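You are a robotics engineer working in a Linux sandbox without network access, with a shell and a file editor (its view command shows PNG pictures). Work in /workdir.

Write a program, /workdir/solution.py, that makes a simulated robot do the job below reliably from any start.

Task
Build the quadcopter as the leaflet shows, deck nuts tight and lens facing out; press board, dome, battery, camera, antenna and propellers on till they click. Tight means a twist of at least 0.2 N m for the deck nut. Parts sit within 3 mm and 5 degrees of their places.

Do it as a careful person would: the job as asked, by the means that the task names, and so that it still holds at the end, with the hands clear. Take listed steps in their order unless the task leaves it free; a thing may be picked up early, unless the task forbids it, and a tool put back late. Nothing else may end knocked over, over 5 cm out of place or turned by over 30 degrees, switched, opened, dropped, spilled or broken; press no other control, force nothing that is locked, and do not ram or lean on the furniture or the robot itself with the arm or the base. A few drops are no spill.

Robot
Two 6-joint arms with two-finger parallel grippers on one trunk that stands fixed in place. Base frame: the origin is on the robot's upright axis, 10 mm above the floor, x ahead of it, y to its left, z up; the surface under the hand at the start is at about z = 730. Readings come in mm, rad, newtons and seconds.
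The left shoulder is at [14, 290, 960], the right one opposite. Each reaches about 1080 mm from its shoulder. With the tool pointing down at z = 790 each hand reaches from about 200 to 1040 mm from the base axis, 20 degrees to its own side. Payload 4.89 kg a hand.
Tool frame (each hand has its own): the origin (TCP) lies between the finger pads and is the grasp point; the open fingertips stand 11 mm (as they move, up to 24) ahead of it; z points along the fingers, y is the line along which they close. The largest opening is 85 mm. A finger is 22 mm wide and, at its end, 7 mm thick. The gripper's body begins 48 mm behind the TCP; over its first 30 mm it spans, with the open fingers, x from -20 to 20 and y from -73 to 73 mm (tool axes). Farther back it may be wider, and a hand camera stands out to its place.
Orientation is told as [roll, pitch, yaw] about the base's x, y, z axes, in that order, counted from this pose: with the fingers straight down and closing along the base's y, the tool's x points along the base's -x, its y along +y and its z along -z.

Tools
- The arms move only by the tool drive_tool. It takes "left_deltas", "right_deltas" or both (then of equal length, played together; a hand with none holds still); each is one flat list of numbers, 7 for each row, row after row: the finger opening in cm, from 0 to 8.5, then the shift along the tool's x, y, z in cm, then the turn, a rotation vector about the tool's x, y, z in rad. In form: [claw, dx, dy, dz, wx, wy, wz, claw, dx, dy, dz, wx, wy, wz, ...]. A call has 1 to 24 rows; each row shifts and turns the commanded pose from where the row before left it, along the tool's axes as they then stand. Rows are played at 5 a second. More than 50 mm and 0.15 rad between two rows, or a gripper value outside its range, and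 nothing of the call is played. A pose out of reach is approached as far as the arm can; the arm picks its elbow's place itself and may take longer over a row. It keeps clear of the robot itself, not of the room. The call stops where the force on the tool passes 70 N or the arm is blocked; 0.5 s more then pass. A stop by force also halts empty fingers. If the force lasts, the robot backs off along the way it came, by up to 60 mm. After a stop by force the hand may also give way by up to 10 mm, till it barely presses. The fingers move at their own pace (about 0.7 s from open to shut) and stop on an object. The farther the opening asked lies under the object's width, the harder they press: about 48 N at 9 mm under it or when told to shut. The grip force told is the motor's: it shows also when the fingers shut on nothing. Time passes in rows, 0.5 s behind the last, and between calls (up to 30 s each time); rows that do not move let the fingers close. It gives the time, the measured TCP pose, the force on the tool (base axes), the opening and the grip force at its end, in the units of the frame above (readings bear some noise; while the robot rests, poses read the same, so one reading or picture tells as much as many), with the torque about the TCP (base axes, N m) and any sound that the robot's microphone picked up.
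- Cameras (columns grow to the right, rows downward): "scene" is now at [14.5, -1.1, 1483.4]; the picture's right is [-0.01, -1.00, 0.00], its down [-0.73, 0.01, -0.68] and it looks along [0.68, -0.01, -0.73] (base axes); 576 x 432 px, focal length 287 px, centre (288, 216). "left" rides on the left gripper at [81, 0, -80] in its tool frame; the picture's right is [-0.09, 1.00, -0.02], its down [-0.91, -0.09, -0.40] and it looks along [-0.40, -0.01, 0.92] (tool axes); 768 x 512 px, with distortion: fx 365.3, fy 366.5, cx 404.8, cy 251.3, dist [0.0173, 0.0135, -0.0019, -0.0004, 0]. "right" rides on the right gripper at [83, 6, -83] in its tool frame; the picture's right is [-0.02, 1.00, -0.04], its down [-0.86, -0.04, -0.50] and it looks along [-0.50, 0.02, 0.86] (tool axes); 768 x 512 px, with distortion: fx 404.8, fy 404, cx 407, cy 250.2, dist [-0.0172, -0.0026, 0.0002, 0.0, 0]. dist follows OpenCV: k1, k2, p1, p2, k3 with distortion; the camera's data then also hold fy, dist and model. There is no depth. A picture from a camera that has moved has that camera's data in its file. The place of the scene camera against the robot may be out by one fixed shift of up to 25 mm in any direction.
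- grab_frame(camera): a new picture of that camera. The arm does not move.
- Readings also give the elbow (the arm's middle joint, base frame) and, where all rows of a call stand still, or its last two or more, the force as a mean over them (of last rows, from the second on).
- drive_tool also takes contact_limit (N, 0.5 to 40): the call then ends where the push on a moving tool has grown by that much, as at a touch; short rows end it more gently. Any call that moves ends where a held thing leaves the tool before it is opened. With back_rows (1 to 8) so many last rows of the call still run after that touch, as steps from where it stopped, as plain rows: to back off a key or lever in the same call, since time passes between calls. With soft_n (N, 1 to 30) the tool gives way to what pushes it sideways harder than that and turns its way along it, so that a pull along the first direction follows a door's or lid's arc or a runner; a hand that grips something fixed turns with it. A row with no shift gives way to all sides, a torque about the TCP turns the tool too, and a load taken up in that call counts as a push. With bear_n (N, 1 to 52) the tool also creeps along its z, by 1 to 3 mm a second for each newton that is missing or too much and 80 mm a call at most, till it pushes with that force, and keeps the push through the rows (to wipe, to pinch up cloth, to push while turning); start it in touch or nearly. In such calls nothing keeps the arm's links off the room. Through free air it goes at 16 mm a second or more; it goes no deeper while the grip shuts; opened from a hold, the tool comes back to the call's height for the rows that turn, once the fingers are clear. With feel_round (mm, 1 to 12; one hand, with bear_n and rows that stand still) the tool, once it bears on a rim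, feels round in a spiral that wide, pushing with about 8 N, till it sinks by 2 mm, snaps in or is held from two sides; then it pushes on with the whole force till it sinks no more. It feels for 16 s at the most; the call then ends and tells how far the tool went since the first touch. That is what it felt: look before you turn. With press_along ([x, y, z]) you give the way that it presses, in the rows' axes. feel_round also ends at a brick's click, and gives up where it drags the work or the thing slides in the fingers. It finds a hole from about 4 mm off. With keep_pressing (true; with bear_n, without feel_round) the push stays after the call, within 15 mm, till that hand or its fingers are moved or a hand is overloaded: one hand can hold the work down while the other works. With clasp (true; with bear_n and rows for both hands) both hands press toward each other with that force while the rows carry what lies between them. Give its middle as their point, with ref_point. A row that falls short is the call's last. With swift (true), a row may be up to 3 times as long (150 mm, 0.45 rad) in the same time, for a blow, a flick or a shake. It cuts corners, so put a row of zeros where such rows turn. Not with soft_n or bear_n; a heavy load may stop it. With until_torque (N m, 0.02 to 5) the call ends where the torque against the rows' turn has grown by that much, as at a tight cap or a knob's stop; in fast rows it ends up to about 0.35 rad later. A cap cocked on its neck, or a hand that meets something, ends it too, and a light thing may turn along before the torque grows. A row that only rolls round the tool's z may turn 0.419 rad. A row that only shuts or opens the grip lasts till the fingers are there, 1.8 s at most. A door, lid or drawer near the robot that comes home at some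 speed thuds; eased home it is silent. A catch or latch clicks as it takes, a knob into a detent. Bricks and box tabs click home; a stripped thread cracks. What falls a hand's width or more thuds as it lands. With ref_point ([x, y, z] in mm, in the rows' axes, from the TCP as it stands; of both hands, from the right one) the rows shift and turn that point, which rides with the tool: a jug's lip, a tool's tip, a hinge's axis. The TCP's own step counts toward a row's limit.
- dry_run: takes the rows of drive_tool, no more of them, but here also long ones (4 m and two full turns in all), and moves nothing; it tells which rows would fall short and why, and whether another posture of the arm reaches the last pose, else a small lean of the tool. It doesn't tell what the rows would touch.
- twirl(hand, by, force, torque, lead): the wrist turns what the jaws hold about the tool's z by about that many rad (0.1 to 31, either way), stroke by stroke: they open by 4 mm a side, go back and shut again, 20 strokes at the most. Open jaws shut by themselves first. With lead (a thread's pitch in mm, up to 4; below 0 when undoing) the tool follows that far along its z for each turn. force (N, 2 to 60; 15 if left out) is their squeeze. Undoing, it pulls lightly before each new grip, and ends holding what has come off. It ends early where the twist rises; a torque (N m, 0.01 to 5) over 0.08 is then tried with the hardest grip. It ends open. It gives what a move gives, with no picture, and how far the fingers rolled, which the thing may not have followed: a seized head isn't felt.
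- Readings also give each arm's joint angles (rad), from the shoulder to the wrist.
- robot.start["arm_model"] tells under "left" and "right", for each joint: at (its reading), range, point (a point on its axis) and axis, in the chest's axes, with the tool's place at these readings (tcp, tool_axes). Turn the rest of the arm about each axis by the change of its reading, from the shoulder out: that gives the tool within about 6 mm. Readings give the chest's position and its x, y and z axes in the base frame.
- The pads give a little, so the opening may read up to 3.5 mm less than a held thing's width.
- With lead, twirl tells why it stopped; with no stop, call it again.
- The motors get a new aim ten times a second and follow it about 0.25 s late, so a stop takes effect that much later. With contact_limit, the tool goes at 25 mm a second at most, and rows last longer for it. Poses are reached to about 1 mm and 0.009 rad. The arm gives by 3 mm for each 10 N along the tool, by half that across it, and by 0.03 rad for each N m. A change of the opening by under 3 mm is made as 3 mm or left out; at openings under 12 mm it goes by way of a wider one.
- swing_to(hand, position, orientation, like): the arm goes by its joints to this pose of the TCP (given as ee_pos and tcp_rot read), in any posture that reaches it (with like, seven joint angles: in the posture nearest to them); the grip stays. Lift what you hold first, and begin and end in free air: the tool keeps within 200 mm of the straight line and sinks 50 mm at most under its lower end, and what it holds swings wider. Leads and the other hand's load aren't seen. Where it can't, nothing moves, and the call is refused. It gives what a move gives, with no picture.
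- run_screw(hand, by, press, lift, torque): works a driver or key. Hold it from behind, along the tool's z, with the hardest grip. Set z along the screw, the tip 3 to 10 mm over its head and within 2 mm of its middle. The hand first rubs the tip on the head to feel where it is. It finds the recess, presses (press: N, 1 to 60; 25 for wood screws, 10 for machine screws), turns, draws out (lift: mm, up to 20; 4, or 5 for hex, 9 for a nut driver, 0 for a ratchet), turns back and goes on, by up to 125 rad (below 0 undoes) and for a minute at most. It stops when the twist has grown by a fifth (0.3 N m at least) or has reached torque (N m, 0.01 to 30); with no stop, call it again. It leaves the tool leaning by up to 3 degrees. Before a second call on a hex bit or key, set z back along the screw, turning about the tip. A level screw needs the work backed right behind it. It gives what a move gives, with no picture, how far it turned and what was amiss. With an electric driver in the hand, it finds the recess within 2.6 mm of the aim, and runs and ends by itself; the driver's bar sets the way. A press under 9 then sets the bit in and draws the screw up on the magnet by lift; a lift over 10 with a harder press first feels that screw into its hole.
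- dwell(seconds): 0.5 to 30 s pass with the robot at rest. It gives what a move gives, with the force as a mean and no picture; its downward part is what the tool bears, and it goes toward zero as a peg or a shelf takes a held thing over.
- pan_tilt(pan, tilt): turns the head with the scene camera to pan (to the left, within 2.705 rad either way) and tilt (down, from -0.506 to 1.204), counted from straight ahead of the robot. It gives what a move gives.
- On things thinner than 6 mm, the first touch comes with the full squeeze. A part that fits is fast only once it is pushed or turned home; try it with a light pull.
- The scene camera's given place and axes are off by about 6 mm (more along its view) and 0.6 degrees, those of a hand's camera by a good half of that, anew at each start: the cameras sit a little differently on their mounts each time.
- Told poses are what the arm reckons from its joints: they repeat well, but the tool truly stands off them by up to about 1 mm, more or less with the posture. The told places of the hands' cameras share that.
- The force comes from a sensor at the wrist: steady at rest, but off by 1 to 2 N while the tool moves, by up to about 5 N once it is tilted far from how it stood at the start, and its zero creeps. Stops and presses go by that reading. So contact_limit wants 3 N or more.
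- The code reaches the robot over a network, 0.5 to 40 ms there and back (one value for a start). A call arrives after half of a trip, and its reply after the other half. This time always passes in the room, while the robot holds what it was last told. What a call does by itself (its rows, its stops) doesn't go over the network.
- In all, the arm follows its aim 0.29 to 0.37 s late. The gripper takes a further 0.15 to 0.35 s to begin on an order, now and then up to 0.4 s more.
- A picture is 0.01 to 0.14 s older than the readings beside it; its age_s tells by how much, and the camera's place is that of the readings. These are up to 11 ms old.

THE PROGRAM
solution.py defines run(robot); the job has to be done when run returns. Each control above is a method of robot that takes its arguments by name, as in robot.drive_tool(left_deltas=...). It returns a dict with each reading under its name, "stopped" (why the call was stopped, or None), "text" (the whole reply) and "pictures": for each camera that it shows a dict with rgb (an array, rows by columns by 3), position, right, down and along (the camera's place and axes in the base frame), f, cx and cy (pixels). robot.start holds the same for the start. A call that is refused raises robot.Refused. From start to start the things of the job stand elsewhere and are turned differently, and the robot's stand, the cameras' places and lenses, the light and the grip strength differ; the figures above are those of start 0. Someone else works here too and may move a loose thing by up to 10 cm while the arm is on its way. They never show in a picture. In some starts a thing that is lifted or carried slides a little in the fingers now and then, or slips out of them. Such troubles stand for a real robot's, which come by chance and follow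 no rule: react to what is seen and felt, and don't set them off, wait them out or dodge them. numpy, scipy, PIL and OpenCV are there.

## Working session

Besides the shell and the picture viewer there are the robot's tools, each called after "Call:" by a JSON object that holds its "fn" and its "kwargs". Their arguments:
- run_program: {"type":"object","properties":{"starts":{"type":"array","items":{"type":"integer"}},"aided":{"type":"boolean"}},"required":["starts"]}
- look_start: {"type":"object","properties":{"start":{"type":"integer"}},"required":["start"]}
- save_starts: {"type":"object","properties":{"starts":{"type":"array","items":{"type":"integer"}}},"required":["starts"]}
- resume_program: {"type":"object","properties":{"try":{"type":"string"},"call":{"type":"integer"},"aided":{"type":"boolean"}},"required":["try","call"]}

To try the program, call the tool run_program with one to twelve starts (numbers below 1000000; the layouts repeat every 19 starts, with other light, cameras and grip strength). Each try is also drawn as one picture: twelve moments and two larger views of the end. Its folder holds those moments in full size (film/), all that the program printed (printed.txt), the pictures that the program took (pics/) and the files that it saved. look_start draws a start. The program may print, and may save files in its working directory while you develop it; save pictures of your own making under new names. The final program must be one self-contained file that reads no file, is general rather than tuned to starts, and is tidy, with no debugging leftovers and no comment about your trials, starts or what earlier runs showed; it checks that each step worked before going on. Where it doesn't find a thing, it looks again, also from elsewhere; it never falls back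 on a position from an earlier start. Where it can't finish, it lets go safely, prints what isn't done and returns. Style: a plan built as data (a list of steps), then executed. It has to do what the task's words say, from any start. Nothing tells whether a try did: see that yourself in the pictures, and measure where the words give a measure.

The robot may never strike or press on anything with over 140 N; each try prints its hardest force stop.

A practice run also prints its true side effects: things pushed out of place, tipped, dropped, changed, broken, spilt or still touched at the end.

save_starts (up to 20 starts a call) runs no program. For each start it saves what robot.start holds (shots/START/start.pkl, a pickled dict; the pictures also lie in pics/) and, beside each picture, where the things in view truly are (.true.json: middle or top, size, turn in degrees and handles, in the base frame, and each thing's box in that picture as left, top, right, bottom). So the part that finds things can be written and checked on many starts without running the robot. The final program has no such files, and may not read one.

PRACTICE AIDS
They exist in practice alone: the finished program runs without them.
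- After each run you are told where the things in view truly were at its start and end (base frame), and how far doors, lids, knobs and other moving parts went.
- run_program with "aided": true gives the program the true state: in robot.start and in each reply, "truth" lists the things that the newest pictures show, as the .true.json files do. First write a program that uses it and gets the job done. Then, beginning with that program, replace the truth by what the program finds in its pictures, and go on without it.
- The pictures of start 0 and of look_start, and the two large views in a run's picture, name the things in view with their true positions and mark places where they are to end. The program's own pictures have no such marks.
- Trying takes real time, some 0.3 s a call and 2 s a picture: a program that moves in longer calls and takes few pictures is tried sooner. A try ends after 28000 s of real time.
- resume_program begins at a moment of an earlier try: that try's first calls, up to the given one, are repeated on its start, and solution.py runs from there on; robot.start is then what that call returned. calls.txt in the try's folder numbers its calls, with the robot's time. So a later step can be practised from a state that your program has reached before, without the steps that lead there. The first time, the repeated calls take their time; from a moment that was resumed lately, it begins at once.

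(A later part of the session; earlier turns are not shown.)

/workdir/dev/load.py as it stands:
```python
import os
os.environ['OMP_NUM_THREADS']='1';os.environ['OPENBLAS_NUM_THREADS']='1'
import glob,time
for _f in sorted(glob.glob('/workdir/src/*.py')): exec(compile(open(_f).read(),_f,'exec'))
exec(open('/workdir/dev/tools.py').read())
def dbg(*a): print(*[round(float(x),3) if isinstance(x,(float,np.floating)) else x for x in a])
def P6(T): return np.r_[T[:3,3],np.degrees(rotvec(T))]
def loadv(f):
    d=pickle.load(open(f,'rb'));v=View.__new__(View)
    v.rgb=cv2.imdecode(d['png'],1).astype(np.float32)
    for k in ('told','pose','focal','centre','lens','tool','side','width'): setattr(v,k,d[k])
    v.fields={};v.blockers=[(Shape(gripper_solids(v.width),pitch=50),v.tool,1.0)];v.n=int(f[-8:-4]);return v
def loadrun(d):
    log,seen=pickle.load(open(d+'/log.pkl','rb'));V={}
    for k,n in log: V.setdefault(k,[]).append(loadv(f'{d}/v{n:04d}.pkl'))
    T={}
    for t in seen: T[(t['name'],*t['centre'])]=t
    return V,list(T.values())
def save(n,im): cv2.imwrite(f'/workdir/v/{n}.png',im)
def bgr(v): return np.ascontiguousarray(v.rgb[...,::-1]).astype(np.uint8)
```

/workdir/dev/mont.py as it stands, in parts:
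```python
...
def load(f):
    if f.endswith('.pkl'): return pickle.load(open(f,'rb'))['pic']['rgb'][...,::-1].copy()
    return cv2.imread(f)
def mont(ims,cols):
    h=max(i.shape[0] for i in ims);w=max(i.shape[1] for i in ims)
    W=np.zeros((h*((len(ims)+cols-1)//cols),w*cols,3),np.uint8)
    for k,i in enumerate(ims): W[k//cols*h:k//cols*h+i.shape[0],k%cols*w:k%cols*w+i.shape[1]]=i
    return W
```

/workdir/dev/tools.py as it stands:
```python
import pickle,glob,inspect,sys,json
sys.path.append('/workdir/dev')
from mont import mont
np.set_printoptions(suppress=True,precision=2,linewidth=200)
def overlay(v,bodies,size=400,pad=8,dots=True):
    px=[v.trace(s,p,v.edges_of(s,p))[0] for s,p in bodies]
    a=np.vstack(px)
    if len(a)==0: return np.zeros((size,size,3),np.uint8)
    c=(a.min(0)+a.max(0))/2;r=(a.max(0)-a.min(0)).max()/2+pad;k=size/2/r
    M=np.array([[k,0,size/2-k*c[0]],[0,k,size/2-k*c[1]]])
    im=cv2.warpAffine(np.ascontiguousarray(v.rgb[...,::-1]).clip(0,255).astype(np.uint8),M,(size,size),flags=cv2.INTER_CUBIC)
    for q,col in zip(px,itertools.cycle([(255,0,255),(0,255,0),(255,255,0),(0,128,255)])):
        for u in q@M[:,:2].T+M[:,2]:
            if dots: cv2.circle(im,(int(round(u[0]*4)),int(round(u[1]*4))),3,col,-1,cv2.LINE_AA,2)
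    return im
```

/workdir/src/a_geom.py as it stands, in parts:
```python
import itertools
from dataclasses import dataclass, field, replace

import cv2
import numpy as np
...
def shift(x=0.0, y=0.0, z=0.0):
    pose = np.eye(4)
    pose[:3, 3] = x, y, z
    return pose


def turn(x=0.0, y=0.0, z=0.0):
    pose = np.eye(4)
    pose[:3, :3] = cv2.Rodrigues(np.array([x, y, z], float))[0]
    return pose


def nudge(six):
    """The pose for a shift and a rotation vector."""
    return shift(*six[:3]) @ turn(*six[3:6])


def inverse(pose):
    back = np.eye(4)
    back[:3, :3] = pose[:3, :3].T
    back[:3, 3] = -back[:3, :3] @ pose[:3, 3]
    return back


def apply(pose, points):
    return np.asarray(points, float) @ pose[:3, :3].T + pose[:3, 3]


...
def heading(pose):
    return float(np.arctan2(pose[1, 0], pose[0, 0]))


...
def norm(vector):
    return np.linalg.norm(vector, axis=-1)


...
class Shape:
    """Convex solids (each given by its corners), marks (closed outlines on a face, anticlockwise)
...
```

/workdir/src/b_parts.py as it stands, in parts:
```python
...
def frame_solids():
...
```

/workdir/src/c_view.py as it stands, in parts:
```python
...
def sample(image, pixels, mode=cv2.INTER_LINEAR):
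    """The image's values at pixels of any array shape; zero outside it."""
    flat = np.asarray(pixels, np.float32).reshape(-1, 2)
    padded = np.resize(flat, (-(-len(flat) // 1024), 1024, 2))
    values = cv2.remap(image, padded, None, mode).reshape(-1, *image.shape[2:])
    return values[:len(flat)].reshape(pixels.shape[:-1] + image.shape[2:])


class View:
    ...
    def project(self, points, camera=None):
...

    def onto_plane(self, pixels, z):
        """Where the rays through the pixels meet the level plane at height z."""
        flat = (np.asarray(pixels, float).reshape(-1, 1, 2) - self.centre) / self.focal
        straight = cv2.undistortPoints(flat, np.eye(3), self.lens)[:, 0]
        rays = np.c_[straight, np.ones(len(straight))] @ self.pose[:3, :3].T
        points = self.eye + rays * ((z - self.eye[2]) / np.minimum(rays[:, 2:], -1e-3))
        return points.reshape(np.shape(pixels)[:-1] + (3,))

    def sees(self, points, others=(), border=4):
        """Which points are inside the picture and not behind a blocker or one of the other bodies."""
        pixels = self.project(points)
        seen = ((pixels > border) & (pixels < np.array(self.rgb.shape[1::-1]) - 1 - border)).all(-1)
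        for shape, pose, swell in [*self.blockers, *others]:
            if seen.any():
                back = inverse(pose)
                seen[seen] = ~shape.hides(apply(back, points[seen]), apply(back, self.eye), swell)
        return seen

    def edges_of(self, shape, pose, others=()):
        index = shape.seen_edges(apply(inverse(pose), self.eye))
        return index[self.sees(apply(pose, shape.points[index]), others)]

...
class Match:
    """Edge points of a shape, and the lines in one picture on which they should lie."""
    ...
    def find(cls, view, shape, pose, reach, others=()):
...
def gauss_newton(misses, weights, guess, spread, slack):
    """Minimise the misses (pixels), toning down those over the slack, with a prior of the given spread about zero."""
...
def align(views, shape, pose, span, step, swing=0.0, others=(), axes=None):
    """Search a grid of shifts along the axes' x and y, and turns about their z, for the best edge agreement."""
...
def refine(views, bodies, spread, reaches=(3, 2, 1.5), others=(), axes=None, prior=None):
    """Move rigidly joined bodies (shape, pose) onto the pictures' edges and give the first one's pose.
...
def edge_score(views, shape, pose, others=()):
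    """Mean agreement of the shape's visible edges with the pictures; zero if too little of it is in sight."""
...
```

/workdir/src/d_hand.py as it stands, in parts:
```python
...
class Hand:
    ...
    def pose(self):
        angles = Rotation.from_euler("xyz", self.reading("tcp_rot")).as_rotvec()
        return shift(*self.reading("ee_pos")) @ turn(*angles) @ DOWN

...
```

View /workdir/v/m1.png

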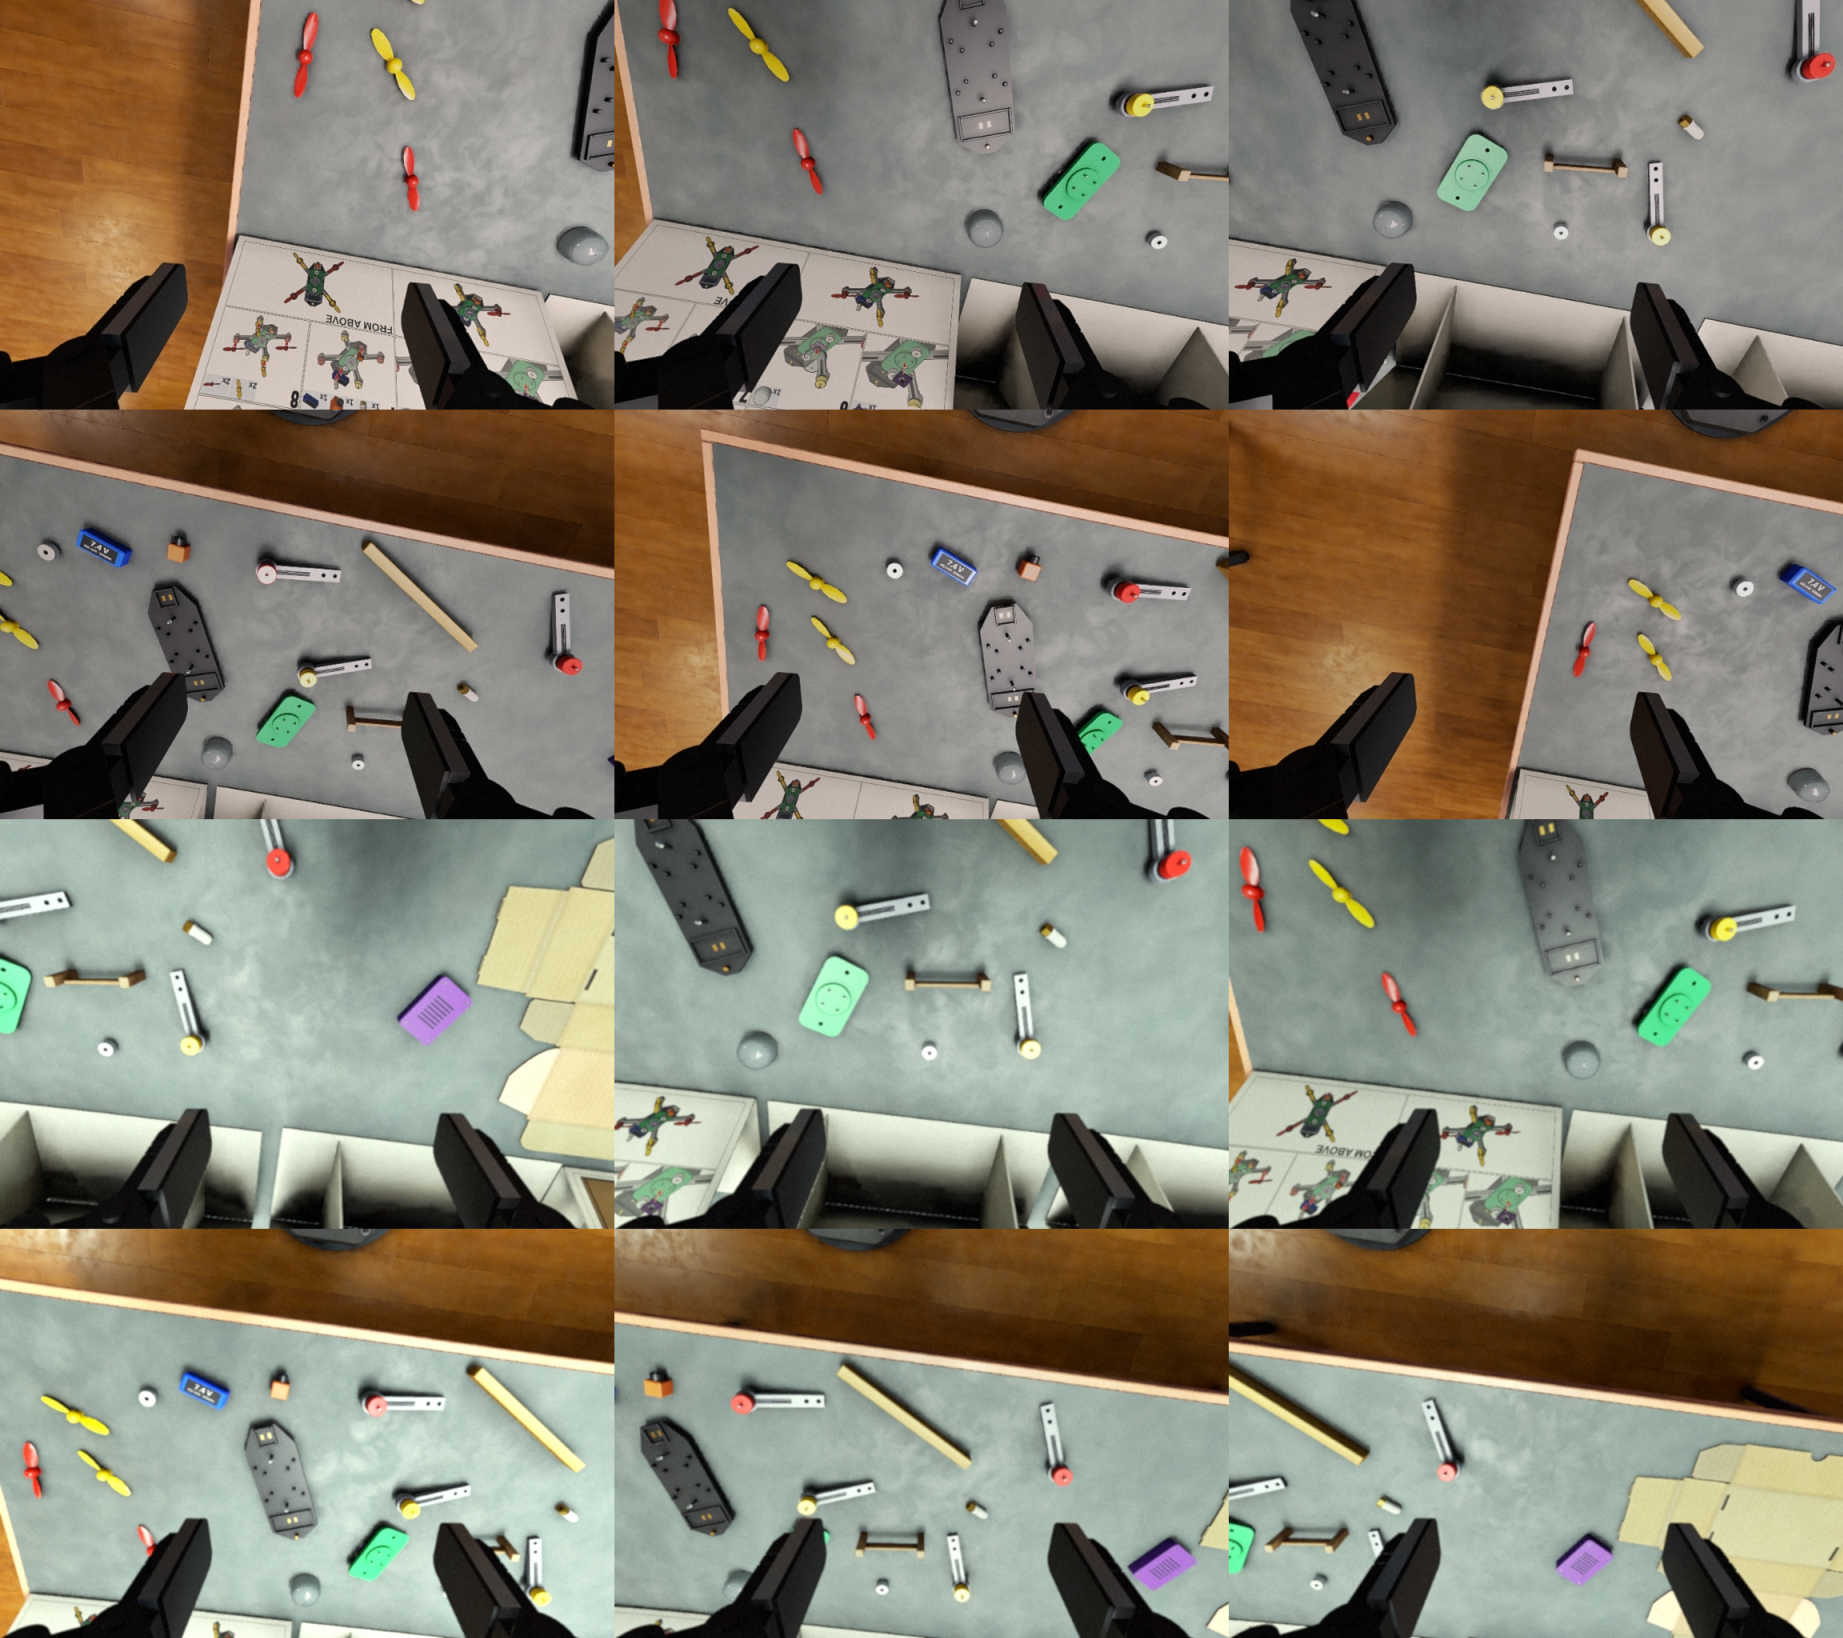

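View /workdir/v/m2.png

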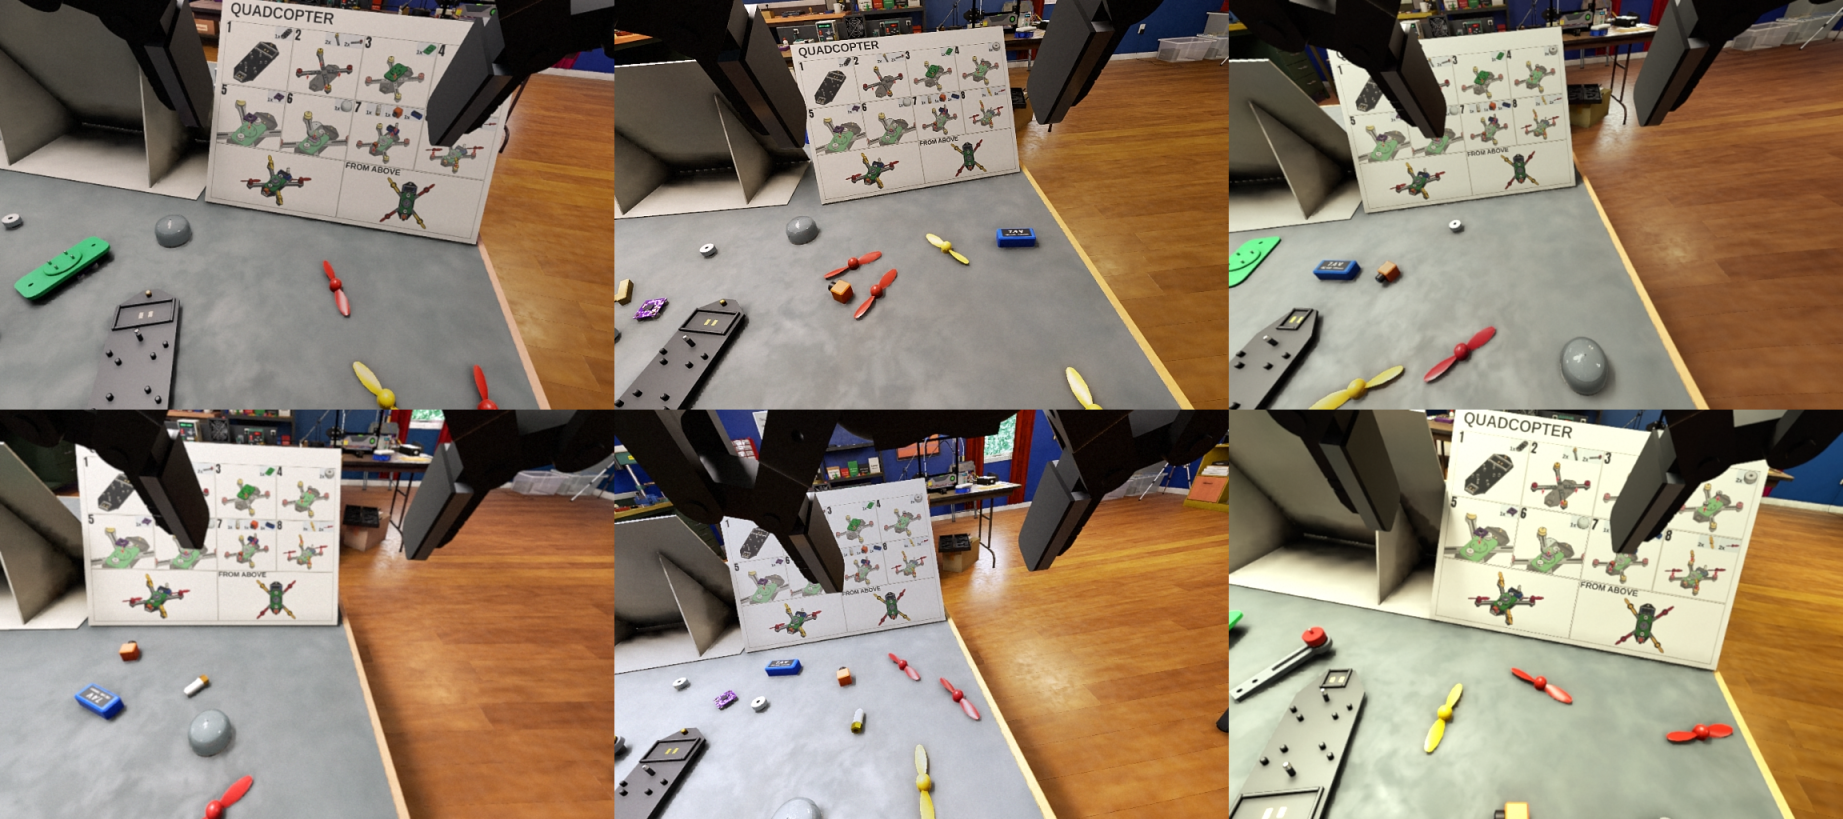

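```bash
cd /workdir && python3 - <<'EOF'
exec(open('/workdir/dev/load.py').read())
ims=[]
for d in sorted(glob.glob('runs/010*')):
    V,T=loadrun(d)
    for t in sorted(T,key=lambda t:t['name']):
        if not any(k in t['name'] for k in ('motor','prop','flight','nut','dome','stub','frame')): print(d[-2:],t['name'],np.int32(t['centre']),np.int32(t['size']),t['yaw'],t['tilt'],t['foot_top_z'])
    ims.append(bgr(V['survey'][7]))
save('m1',cv2.resize(mont(ims,3),None,fx=.8,fy=.8,interpolation=cv2.INTER_AREA))
EOF
```

```text
21 deck plate [732  36 745] [52 95 14] -121.0 14 [730.0, 761.0]
21 deck trestle [707 169 751] [93 40 12] -90.0 90 [731.0, 771.0]
21 leaflet [ 953 -314  864] [424 194 268] -97.0 0 [731.0, 998.0]
23 deck plate [824 315 746] [52 95 14] -67.0 0 [739.0, 753.0]
25 deck plate [759 220 744] [53 97 14] -83.0 0 [737.0, 751.0]
32 arm rest bar [482 390 741] [190  21  13] -140.0 90 [731.0, 752.0]
32 deck plate [737 364 738] [53 96 14] 5.0 0 [731.0, 745.0]
32 deck trestle [654 358 736] [87 38 11] -76.0 0 [731.0, 742.0]
33 deck plate [483 261 759] [ 55 101  15] 138.0 9 [743.0, 775.0]
34 deck plate [797 140 755] [ 56 102  15] -177.0 13 [736.0, 774.0]
```

View /workdir/v/m1.png

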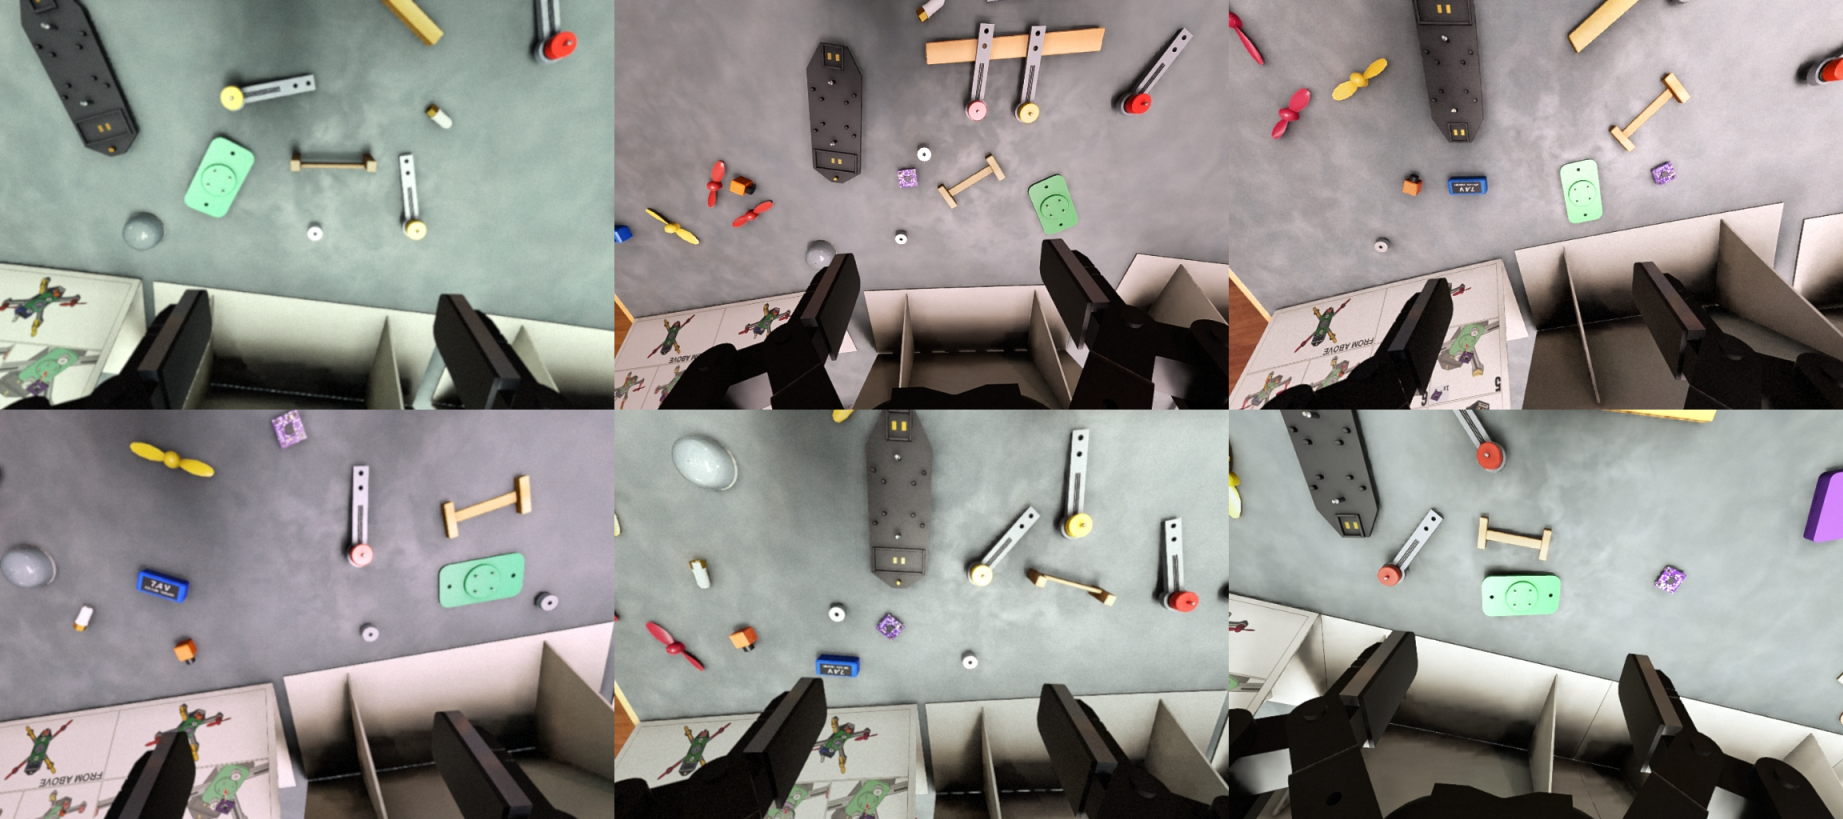

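```bash
cd /workdir && git init -q . 2>/dev/null; printf 'runs\nshots\npics\nv\nstart0\n' > .gitignore; mv src/d_hand.py src/f_hand.py
cat > src/d_table.py <<'EOF'


# ----------------------------------------------------------------------------
# The table top as a grid of cells
# ----------------------------------------------------------------------------

CELL = 2.0
GRID = np.stack(np.meshgrid(np.arange(260, 1020, CELL), np.arange(-780, 780, CELL), indexing="ij"), -1)


def disc(radius):
    return cv2.getStructuringElement(cv2.MORPH_ELLIPSE, (2 * round(radius / CELL) + 1,) * 2)


def morph(mask, operation, radius):
    return cv2.morphologyEx(mask.astype(np.uint8), operation, disc(radius)) > 0


def cells(points):
    """Column and row in the grid."""
    return ((np.asarray(points)[..., :2] - GRID[0, 0]) / CELL)[..., ::-1]


def paint(layer, points, value=1):
    """Fill the convex outline of the points."""
    cv2.fillConvexPoly(layer, cv2.convexHull(np.int32(cells(points).round())), value)
    return layer


def patches(mask, least, most=np.inf):
    """The places of the cells of each connected patch whose area lies between the bounds."""
    _, labels, stats, _ = cv2.connectedComponentsWithStats(mask.astype(np.uint8), connectivity=4)
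    areas = stats[:, cv2.CC_STAT_AREA] * CELL ** 2
    return [labels == k for k in np.flatnonzero((areas > least) & (areas < most)) if k]


class Sheet:
    """A picture laid flat on the table, its colours balanced against the grey of the mat."""

    def __init__(self, view, z):
        self.view, self.z = view, z
        points = np.dstack([GRID, np.full(GRID.shape[:2], z)])
        pixels = view.project(points)
        steep = norm(GRID - view.eye[:2]) < 1.6 * (view.eye[2] - z)
        self.seen = steep & (sample(view.open_sight(), pixels / 4) > 0.99)
        rgb = sample(cv2.GaussianBlur(view.rgb, (0, 0), 0.9), pixels) + 4
        greyish = self.seen & (rgb.min(2) > np.maximum(50, 0.75 * rgb.max(2)))
        rgb /= np.median(rgb[greyish], axis=0) if greyish.any() else 128
        self.hue, self.saturation, self.light = cv2.split(cv2.cvtColor(rgb, cv2.COLOR_RGB2HSV))
        level = np.log(rgb.mean(2))
        self.slope = np.hypot(*(cv2.Sobel(level, -1, dx, 1 - dx, scale=1 / 8) for dx in (1, 0)))

    def tinted(self, hue, width, saturation):
        return self.seen & (np.abs((self.hue - hue + 180) % 360 - 180) < width) & (self.saturation > saturation) & (self.light > 0.3)

    def place(self, patch, height):
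        """Where the middle of a patch lies if it shows something at that height."""
        eye = self.view.eye
        return eye[:2] + (GRID[patch].mean(0) - eye[:2]) * (1 - height / (eye[2] - self.z))
EOF
python3 - <<'EOF'
import re
s=open('/workdir/src/c_view.py').read()
s=s.replace('''    def edges_of(self''','''    def open_sight(self):
        """For every fourth pixel, 1 where no blocker is in the way."""
        rows, columns = self.rgb.shape[:2]
        pixels = np.stack(np.meshgrid(np.arange(0, columns, 4), np.arange(0, rows, 4)), -1)
        far = self.eye + 1000 * self.rays(pixels.reshape(-1, 2))
        return self.sees(far).reshape(pixels.shape[:2]).astype(np.float32)

    def edges_of(self''')
a=s.index('    def onto_plane');b=s.index('    def sees')
s=s[:a]+'''    def rays(self, pixels):
        straight = cv2.undistortPoints(((pixels - self.centre) / self.focal)[:, None], np.eye(3), self.lens)[:, 0]
        return np.c_[straight, np.ones(len(straight))] @ self.pose[:3, :3].T

'''+s[b:]
open('/workdir/src/c_view.py','w').write(s)
EOF
python3 - <<'EOF'
exec(open('/workdir/dev/load.py').read())
ims=[]
for d,k in (('21',1),('21',7),('33',3),('34',1)):
    V,T=loadrun('runs/010_start'+d)
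    t=time.time();s=Sheet(V['survey'][k],738);print(time.time()-t)
    cr=lambda a:a[20:360,130:640]
    g=lambda a,k:cv2.applyColorMap(np.uint8(np.clip(cr(a*s.seen)*k,0,1)*255),cv2.COLORMAP_JET)
    ims+=[g(s.light,.5),g(s.saturation,4),g(s.slope,10)]
save('m1',mont(ims,3))
EOF
```

```text
0.13843464851379395
0.1315748691558838
0.11863923072814941
0.09684348106384277
```

View /workdir/v/m1.png

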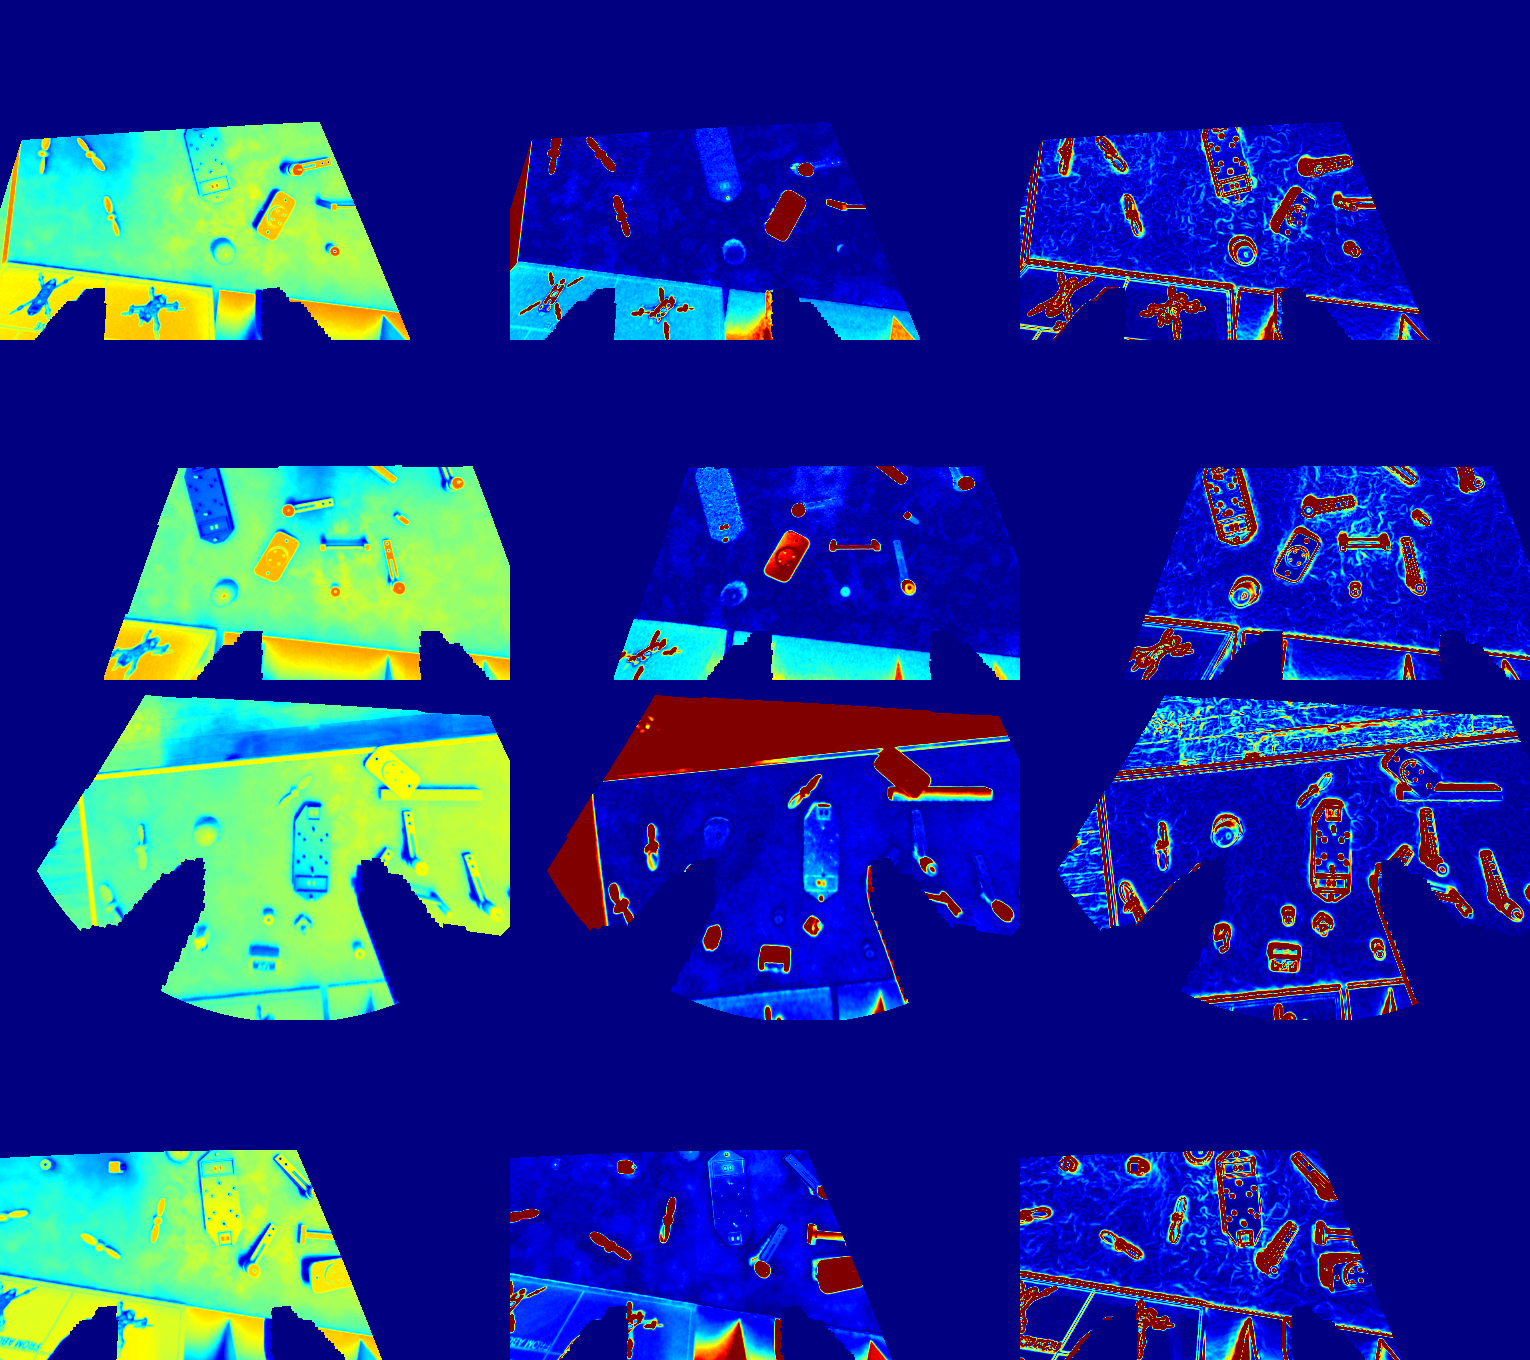

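```bash
cd /workdir && python3 - <<'EOF'
s=open('/workdir/src/d_table.py').read()
s=s.replace('''        self.slope = np.hypot(*(cv2.Sobel(level, -1, dx, 1 - dx, scale=1 / 8) for dx in (1, 0)))
''','''        slope = np.hypot(*(cv2.Sobel(level, -1, dx, 1 - dx, scale=1 / 8) for dx in (1, 0)))
        self.marked = self.seen & ((self.saturation > 0.09) | (slope > 0.06))
        plain = patches(morph(self.seen & ~self.marked, cv2.MORPH_OPEN, 6), 0)
        self.bare = max(plain, key=np.sum, default=np.zeros_like(self.seen))
''')
open('/workdir/src/d_table.py','w').write(s)
EOF
cat > src/e_find.py <<'EOF'


# ----------------------------------------------------------------------------
# Finding the frame in uncalibrated pictures, and calibrating a camera on it
# ----------------------------------------------------------------------------

LEVEL = (8, 8, 0.3, 0.002, 0.002, 0.2)  # spreads for something that rests level at a known height


def long_axis(patch):
    axis = np.linalg.eigh(np.cov(GRID[patch].T))[1][:, 1]
    return float(np.arctan2(axis[1], axis[0]))


def spot_frame(views, z):
    """The frame's rough pose and scale, or None."""
    shapes = {scale: Shape(*frame_solids(), scale) for scale in (0.89, 0.93, 0.97, 1.01, 1.05)}
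    fits = []
    for view in views:
        sheet = Sheet(view, z)
        grey = morph(sheet.seen & ~sheet.bare & (sheet.saturation < 0.3), cv2.MORPH_CLOSE, 6)
        for patch in patches(morph(grey, cv2.MORPH_OPEN, 24), 8000, 24000):
            if not morph(patch, cv2.MORPH_DILATE, 6)[~sheet.seen].any():
                for angle, (scale, shape) in itertools.product((0, np.pi), shapes.items()):
                    pose = shift(*sheet.place(patch, 7), z) @ turn(z=long_axis(patch) + angle) @ shift(-shape.middle[0])
                    pose = refine([view], [(shape, align([view], shape, pose, 14, 2, 0.14))], LEVEL)
                    fits.append((edge_score([view], shape, pose), scale, pose))
    dbg("frame fits", sorted((round(f[0], 2) for f in fits), reverse=True)[:6])  #DBG
    score, scale, pose = max(fits, key=lambda fit: fit[0], default=(0, None, None))
    return (pose, scale) if score > 0.25 else None


def calibrate(views, pose, scale):
    """From one camera's pictures of the frame: the correction of the camera's told pose, the frame's pose,
    the kit's scale and the worst picture's edge score."""
    start, shape = scale, Shape(*frame_solids(), scale)
    placed = [align([view], shape, pose, 22, 2, 0.08) for view in views]
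    placed = [refine([view], [(shape, place)], (8, 8, 8, 0.02, 0.02, 0.1), (6, 4, 3, 2)) for view, place in zip(views, placed)]
    spread = np.array([5, 5, 5, 0.01, 0.01, 0.01, 20, 20, 20, 0.001, 0.001, 0.2, 0.05])
    guess = np.zeros(13)
    for reach, slack in ((2, 20), (4, 1.5), (3, 1), (2, 0.6), (1.5, 0.5)):
        matches = list(filter(None, (Match.find(view, shape, place, reach) for view, place in zip(views, placed))))
        if len(matches) < len(views):
            return np.eye(4), pose, start, 0.0

        def misses(trial):
            moved, grown, correction = pose @ nudge(trial[6:12]), (start + trial[12]) / scale, nudge(trial)
            return np.concatenate([m.misses(apply(moved, m.points * grown), m.view.told @ correction) for m in matches])

        guess = gauss_newton(misses, 0.3 * np.concatenate([match.weights for match in matches]), guess, spread, slack)
        scale = start + guess[12]
        shape, placed = Shape(*frame_solids(), scale), [pose @ nudge(guess[6:12])] * len(views)
        for view in views:
            view.pose = view.told @ nudge(guess)
    return nudge(guess), placed[0], scale, min(edge_score([view], shape, placed[0]) for view in views)
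EOF
cat > dev/p1.py <<'EOF'
exec(open('/workdir/dev/load.py').read())
C={}
for d in sorted(glob.glob('runs/010*')):
    V,T=loadrun(d);t0=time.time()
    f=[t for t in T if 'frame' in t['name']][0]
    pose,sc=spot_frame(V['survey'],738)
    print(d,f['centre'],f['yaw']-90,f['size'][1]/186,f['foot_top_z'][0],'|',P6(pose),sc,time.time()-t0)
    for side in ('right','left'):
        t0=time.time()
        vs=[v for v in V['cal'] if v.side==side]
        c,p,s,sco=calibrate(vs,pose,sc);C[d,side]=c,p,s
        sh=Shape(*frame_solids(),s)
        res=[P6(inverse(p)@refine([v],[(sh,p)],LEVEL))[:2] for v in vs]
        dbg('  ',side,P6(c),P6(p@shift(-11*s)),s,sco,np.abs(res).max(),time.time()-t0)
pickle.dump(C,open('dev/C.pkl','wb'))
EOF
python3 dev/p1.py
```

```text
frame fits [0.41, 0.41, 0.36, 0.33, 0.24, 0.22]
runs/010_start21 [619.0, -103.0, 746.0] -166.0 0.9354838709677419 731.0 | [ 603.07 -104.4   738.53    0.24   -0.02 -165.62] 0.89 3.2696595191955566
   right [ 3.71  1.4   1.8  -0.2  -0.26 -0.06] [ 619.38 -102.69  731.38    0.22   -0.03 -165.9 ] 0.905 0.451 0.215 1.604
   left [-1.25 -0.82  0.76 -0.32  0.31  0.31] [ 619.25 -102.66  730.52    0.22   -0.03 -165.7 ] 0.917 0.369 0.296 1.56
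frame fits [0.43, 0.38, 0.27, 0.26, 0.25, 0.23]
runs/010_start23 [668.0, 18.0, 754.0] -193.0 0.9354838709677419 739.0 | [660.04  14.41 737.77   0.11   0.06 166.59] 0.97 5.908575773239136
   right [ 3.03  0.17 -1.12  0.68 -0.11  0.43] [667.89  18.09 738.2    0.1    0.05 166.38] 0.973 0.426 0.357 2.165
   left [-2.28  4.26 -0.63  0.37  0.01  0.12] [666.34  17.73 738.86   0.11   0.05 166.49] 0.932 0.168 1.162 2.026
frame fits [0.48, 0.31, 0.26, 0.19, 0.19, 0.15]
runs/010_start25 [578.0, 62.0, 753.0] -5.0 0.9516129032258065 737.0 | [584.96  53.07 738.34   0.1   -0.01  -5.89] 0.93 2.737175703048706
   right [ 0.26  0.13 -0.2  -0.33  0.21 -0.02] [579.36  62.06 737.23   0.09  -0.02  -5.4 ] 0.934 0.475 0.423 1.811
   left [ 0.33  4.1  -0.03 -0.07  0.25  0.04] [578.37  62.86 737.61   0.1   -0.01  -5.17] 0.946 0.467 0.337 1.799
frame fits [0.39, 0.36, 0.35, 0.28, 0.27, 0.23]
runs/010_start32 [466.0, 20.0, 746.0] -93.0 0.9408602150537635 731.0 | [462.38  13.13 737.8    0.01   0.08 -93.9 ] 0.93 3.87257719039917
   right [ 0.08  1.75  0.29  0.49 -0.12 -0.27] [465.61  19.84 728.73   0.02   0.09 -93.42] 0.933 0.325 1.143 1.803
   left [ 0.22 -0.47  0.55  0.19  0.01 -0.3 ] [465.28  20.79 729.62   0.03   0.1  -93.52] 0.959 0.439 0.183 1.489
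frame fits [0.47, 0.45, 0.26, 0.22, 0.19, 0.13]
runs/010_start33 [639.0, 107.0, 760.0] -182.0 0.989247311827957 744.0 | [625.25 102.71 738.84  -0.37  -0.34 177.33] 0.97 3.018929958343506
   right [ 3.37 -0.9   0.35 -0.61  0.19  0.04] [638.73 106.95 743.65  -0.34  -0.34 178.17] 0.979 0.491 0.185 1.779
   left [ 0.91  3.24 -0.25 -0.15  0.17  0.34] [639.12 106.5  743.68  -0.34  -0.34 177.88] 0.982 0.465 0.238 1.761
frame fits [0.14, 0.13, 0.12, 0.11, 0.11, 0.11]Traceback (most recent call last):
  File "/workdir/dev/p1.py", line 6, in <module>
    pose,sc=spot_frame(V['survey'],738)
    ^^^^^^^
TypeError: cannot unpack non-iterable NoneType object
```

```bash
cd /workdir && python3 - <<'EOF'
s=open('/workdir/src/e_find.py').read()
a=s.index('def spot_frame');b=s.index('    spread = np.array([5')
s=s[:a]+'''def levelled(pose, z=None):
    return shift(*pose[:2, 3], pose[2, 3] if z is None else z) @ turn(z=heading(pose))


@cache
def sized_frame(scale):
    return Shape(*frame_solids(), scale)


def size_up(view, pose, span, swing):
    """The frame's edge score, scale and pose as they appear in one picture."""
    def fit(scale, near, *search):
        place = align([view], sized_frame(scale), near, *search)
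        return edge_score([view], sized_frame(scale), place), scale, place

    _, scale, pose = best(fit(scale, pose, span, 2.5, swing) for scale in np.arange(84, 110, 3) / 100)
    _, scale, pose = best(fit(round(scale + step / 100, 2), pose, 3, 0.75, 0.03) for step in range(-3, 4))
    pose = refine([view], [(sized_frame(scale), pose)], (3, 3, 3, 0.01, 0.01, 0.05))
    return edge_score([view], sized_frame(scale), pose), scale, pose


def best(fits):
    return max(fits, key=lambda fit: fit[0], default=None)


def spot_frame(views, z):
    """The frame's rough pose, or None."""
    fits = []
    for view in views:
        sheet = Sheet(view, z)
        grey = morph(sheet.seen & ~sheet.bare & (sheet.saturation < 0.3) & (sheet.light < 0.9), cv2.MORPH_CLOSE, 6)
        for patch in patches(morph(grey, cv2.MORPH_OPEN, 24), 8000, 24000):
            if not morph(patch, cv2.MORPH_DILATE, 4)[~sheet.seen].any():
                middle = shift(*sheet.place(patch, 7), z) @ turn(z=long_axis(patch))
                fits += [size_up(view, middle @ turn(z=angle) @ shift(11), 20, 0.15) for angle in (0, np.pi)]
    dbg("frame fits", sorted((round(f[0], 2) for f in fits), reverse=True)[:6])  #DBG
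    found = best(fit for fit in fits if fit[0] > 0.27)
    return levelled(found[2]) if found else None


def calibrate(views, pose):
    """From one camera's pictures of the frame: the correction of the camera's told pose, the frame's pose,
    the kit's scale and the worst picture's edge score."""
    _, scales, placed = zip(*(size_up(view, pose, 25, 0.06) for view in views))
    shapes = [sized_frame(scale) for scale in scales]
'''+'''    spread = np.array([4, 4, 4, 0.01, 0.01, 0.01, 20, 20, 20, 0.0005, 0.0005, 0.2, 0.1])
    guess = np.zeros(13)
    for reach, slack in ((2, 20), (4, 1.5), (3, 1), (2, 0.6), (2, 0.6), (1.5, 0.5)):
        matches = [Match.find(view, shape, place, reach) for view, shape, place in zip(views, shapes, placed)]
        if not all(matches):
            return np.eye(4), pose, 1.0, 0.0

        def misses(trial):
            moved, correction = pose @ nudge(trial[6:12]), nudge(trial)
            return np.concatenate([match.misses(apply(moved, match.points * (1 + trial[12]) / scale), match.view.told @ correction)
                                   for match, scale in zip(matches, scales)])

        guess = gauss_newton(misses, 0.3 * np.concatenate([match.weights for match in matches]), guess, spread, slack)
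        scale, place = 1 + guess[12], pose @ nudge(guess[6:12])
        scales, shapes, placed = zip(*[(scale, Shape(*frame_solids(), scale), place)] * len(views))
        for view in views:
            view.pose = view.told @ nudge(guess)
    return nudge(guess), place, scale, min(edge_score([view], shapes[0], place) for view in views)
'''
open('/workdir/src/e_find.py','w').write(s)
s=open('/workdir/src/a_geom.py').read()
s=s.replace('field, replace\n','field, replace\nfrom functools import cache\n')
open('/workdir/src/a_geom.py','w').write(s)
EOF
sed -i 's/pose,sc=spot_frame/sc=0;pose=spot_frame/; s/calibrate(vs,pose,sc)/calibrate(vs,pose)/' dev/p1.py; python3 dev/p1.py
```

```text
frame fits [0.43, 0.42, 0.24, 0.22]
runs/010_start21 [619.0, -103.0, 746.0] -166.0 0.9354838709677419 731.0 | [ 601.84 -104.27  739.63   -0.     -0.   -165.56] 0 3.7565693855285645
   right [ 3.71  2.06  0.27 -0.08 -0.25 -0.14] [ 619.36 -102.67  731.26   -0.     -0.   -165.83] 0.912 0.458 0.216 3.16
   left [-1.2  -0.19 -0.71 -0.2   0.3   0.26] [ 619.23 -102.65  730.42   -0.     -0.   -165.68] 0.923 0.369 0.321 2.61
frame fits [0.44, 0.42, 0.24, 0.24]
runs/010_start23 [668.0, 18.0, 754.0] -193.0 0.9354838709677419 739.0 | [660.42  14.18 738.51   0.     0.   166.51] 0 3.0347421169281006
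   right [ 2.93 -0.17 -1.02  0.6  -0.07  0.39] [667.9   18.1  738.22  -0.    -0.   166.43] 0.973 0.429 0.364 2.878
   left [-2.13  1.32 -0.32 -0.17  0.03  0.18] [667.79  18.22 739.7    0.    -0.   166.53] 0.905 0.419 0.163 2.727
frame fits []Traceback (most recent call last):
  File "/workdir/dev/p1.py", line 7, in <module>
    print(d,f['centre'],f['yaw']-90,f['size'][1]/186,f['foot_top_z'][0],'|',P6(pose),sc,time.time()-t0)
                                                                            ~~^^^^^^
  File "<string>", line 7, in P6
TypeError: 'NoneType' object is not subscriptable
```

```bash
cd /workdir && python3 - <<'EOF'
exec(open('/workdir/dev/load.py').read())
V,T=loadrun('runs/010_start23')
pose=spot_frame(V['survey'],738)
vs=V['cal'][:5]
c,p,s,sco=calibrate(vs,pose)
sh=sized_frame(0.935)
save('m1',mont([overlay(v,[(sh,p)],900) for v in (vs[1],vs[3])],2))
EOF
grep -h -E "start|frame|plate|red motor|dome|battery" dev/tab.txt | awk '{ if ($1=="start") printf "\n%s: ",$2; else {match($0,/\] \[[^]]*\]/); printf "%s ", substr($0,RSTART+2,RLENGTH-2)} }'
```

```text
frame fits [0.44, 0.42, 0.24, 0.24]

0: [49, 49, 33] [55, 100, 15] [55, 23, 20] [68, 182, 32] [105, 27, 45] [105, 27, 45] 
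1: [50, 50, 34] [55, 101, 15] [55, 24, 21] [69, 184, 32] [107, 28, 45] [107, 28, 45] 
2: [47, 47, 32] [52, 95, 14] [52, 22, 20] [66, 174, 30] [101, 26, 43] [101, 26, 43] 
3: [47, 47, 32] [52, 95, 14] [52, 22, 20] [65, 174, 30] [101, 26, 43] [101, 26, 43] 
4: [47, 47, 32] [52, 95, 14] [52, 22, 20] [65, 174, 30] [101, 26, 43] [101, 26, 43] 
5: [47, 47, 32] [52, 95, 14] [52, 22, 20] [65, 173, 30] [101, 26, 43] [101, 26, 43] 
6: [48, 48, 32] [53, 97, 14] [53, 23, 20] [67, 177, 31] [103, 27, 44] [103, 27, 44] 
7: [48, 48, 32] [53, 97, 14] [53, 23, 20] [67, 177, 31] [103, 27, 44] [103, 27, 44] 
8: [48, 48, 33] [54, 98, 14] [54, 23, 20] [67, 178, 31] [103, 27, 44] [103, 27, 44] 
9: [49, 49, 33] [54, 98, 14] [54, 23, 20] [67, 179, 31] [104, 27, 44] [104, 27, 44] 
10: [49, 49, 33] [54, 99, 15] [54, 23, 20] [68, 181, 32] [105, 27, 44] [105, 27, 44] 
11: [49, 49, 33] [54, 99, 15] [54, 23, 20] [68, 180, 31] [105, 27, 44] [105, 27, 44] 
12: [49, 49, 33] [55, 100, 15] [55, 24, 21] [69, 182, 32] [106, 27, 45] [106, 27, 45] 
13: [47, 47, 32] [53, 96, 14] [53, 23, 20] [66, 175, 30] [101, 26, 43] [101, 26, 43] 
14: [50, 50, 34] [55, 101, 15] [55, 24, 21] [69, 184, 32] [107, 28, 45] [107, 28, 45] 
15: [50, 50, 34] [56, 102, 15] [56, 24, 21] [70, 185, 32] [108, 28, 46] [108, 28, 46] 
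16: [47, 47, 32] [52, 95, 14] [52, 22, 19] [65, 172, 30] [100, 26, 42] [100, 26, 42] 
17: [48, 48, 32] [53, 96, 14] [53, 23, 20] [66, 176, 31] [102, 26, 43] [102, 26, 43] 
18: [47, 47, 32] [52, 95, 14] [52, 22, 20] [65, 173, 30] [101, 26, 43] [101, 26, 43] 
19: [49, 49, 33] [55, 100, 15] [55, 23, 20] [68, 182, 32] [105, 27, 45] [105, 27, 45] 
```

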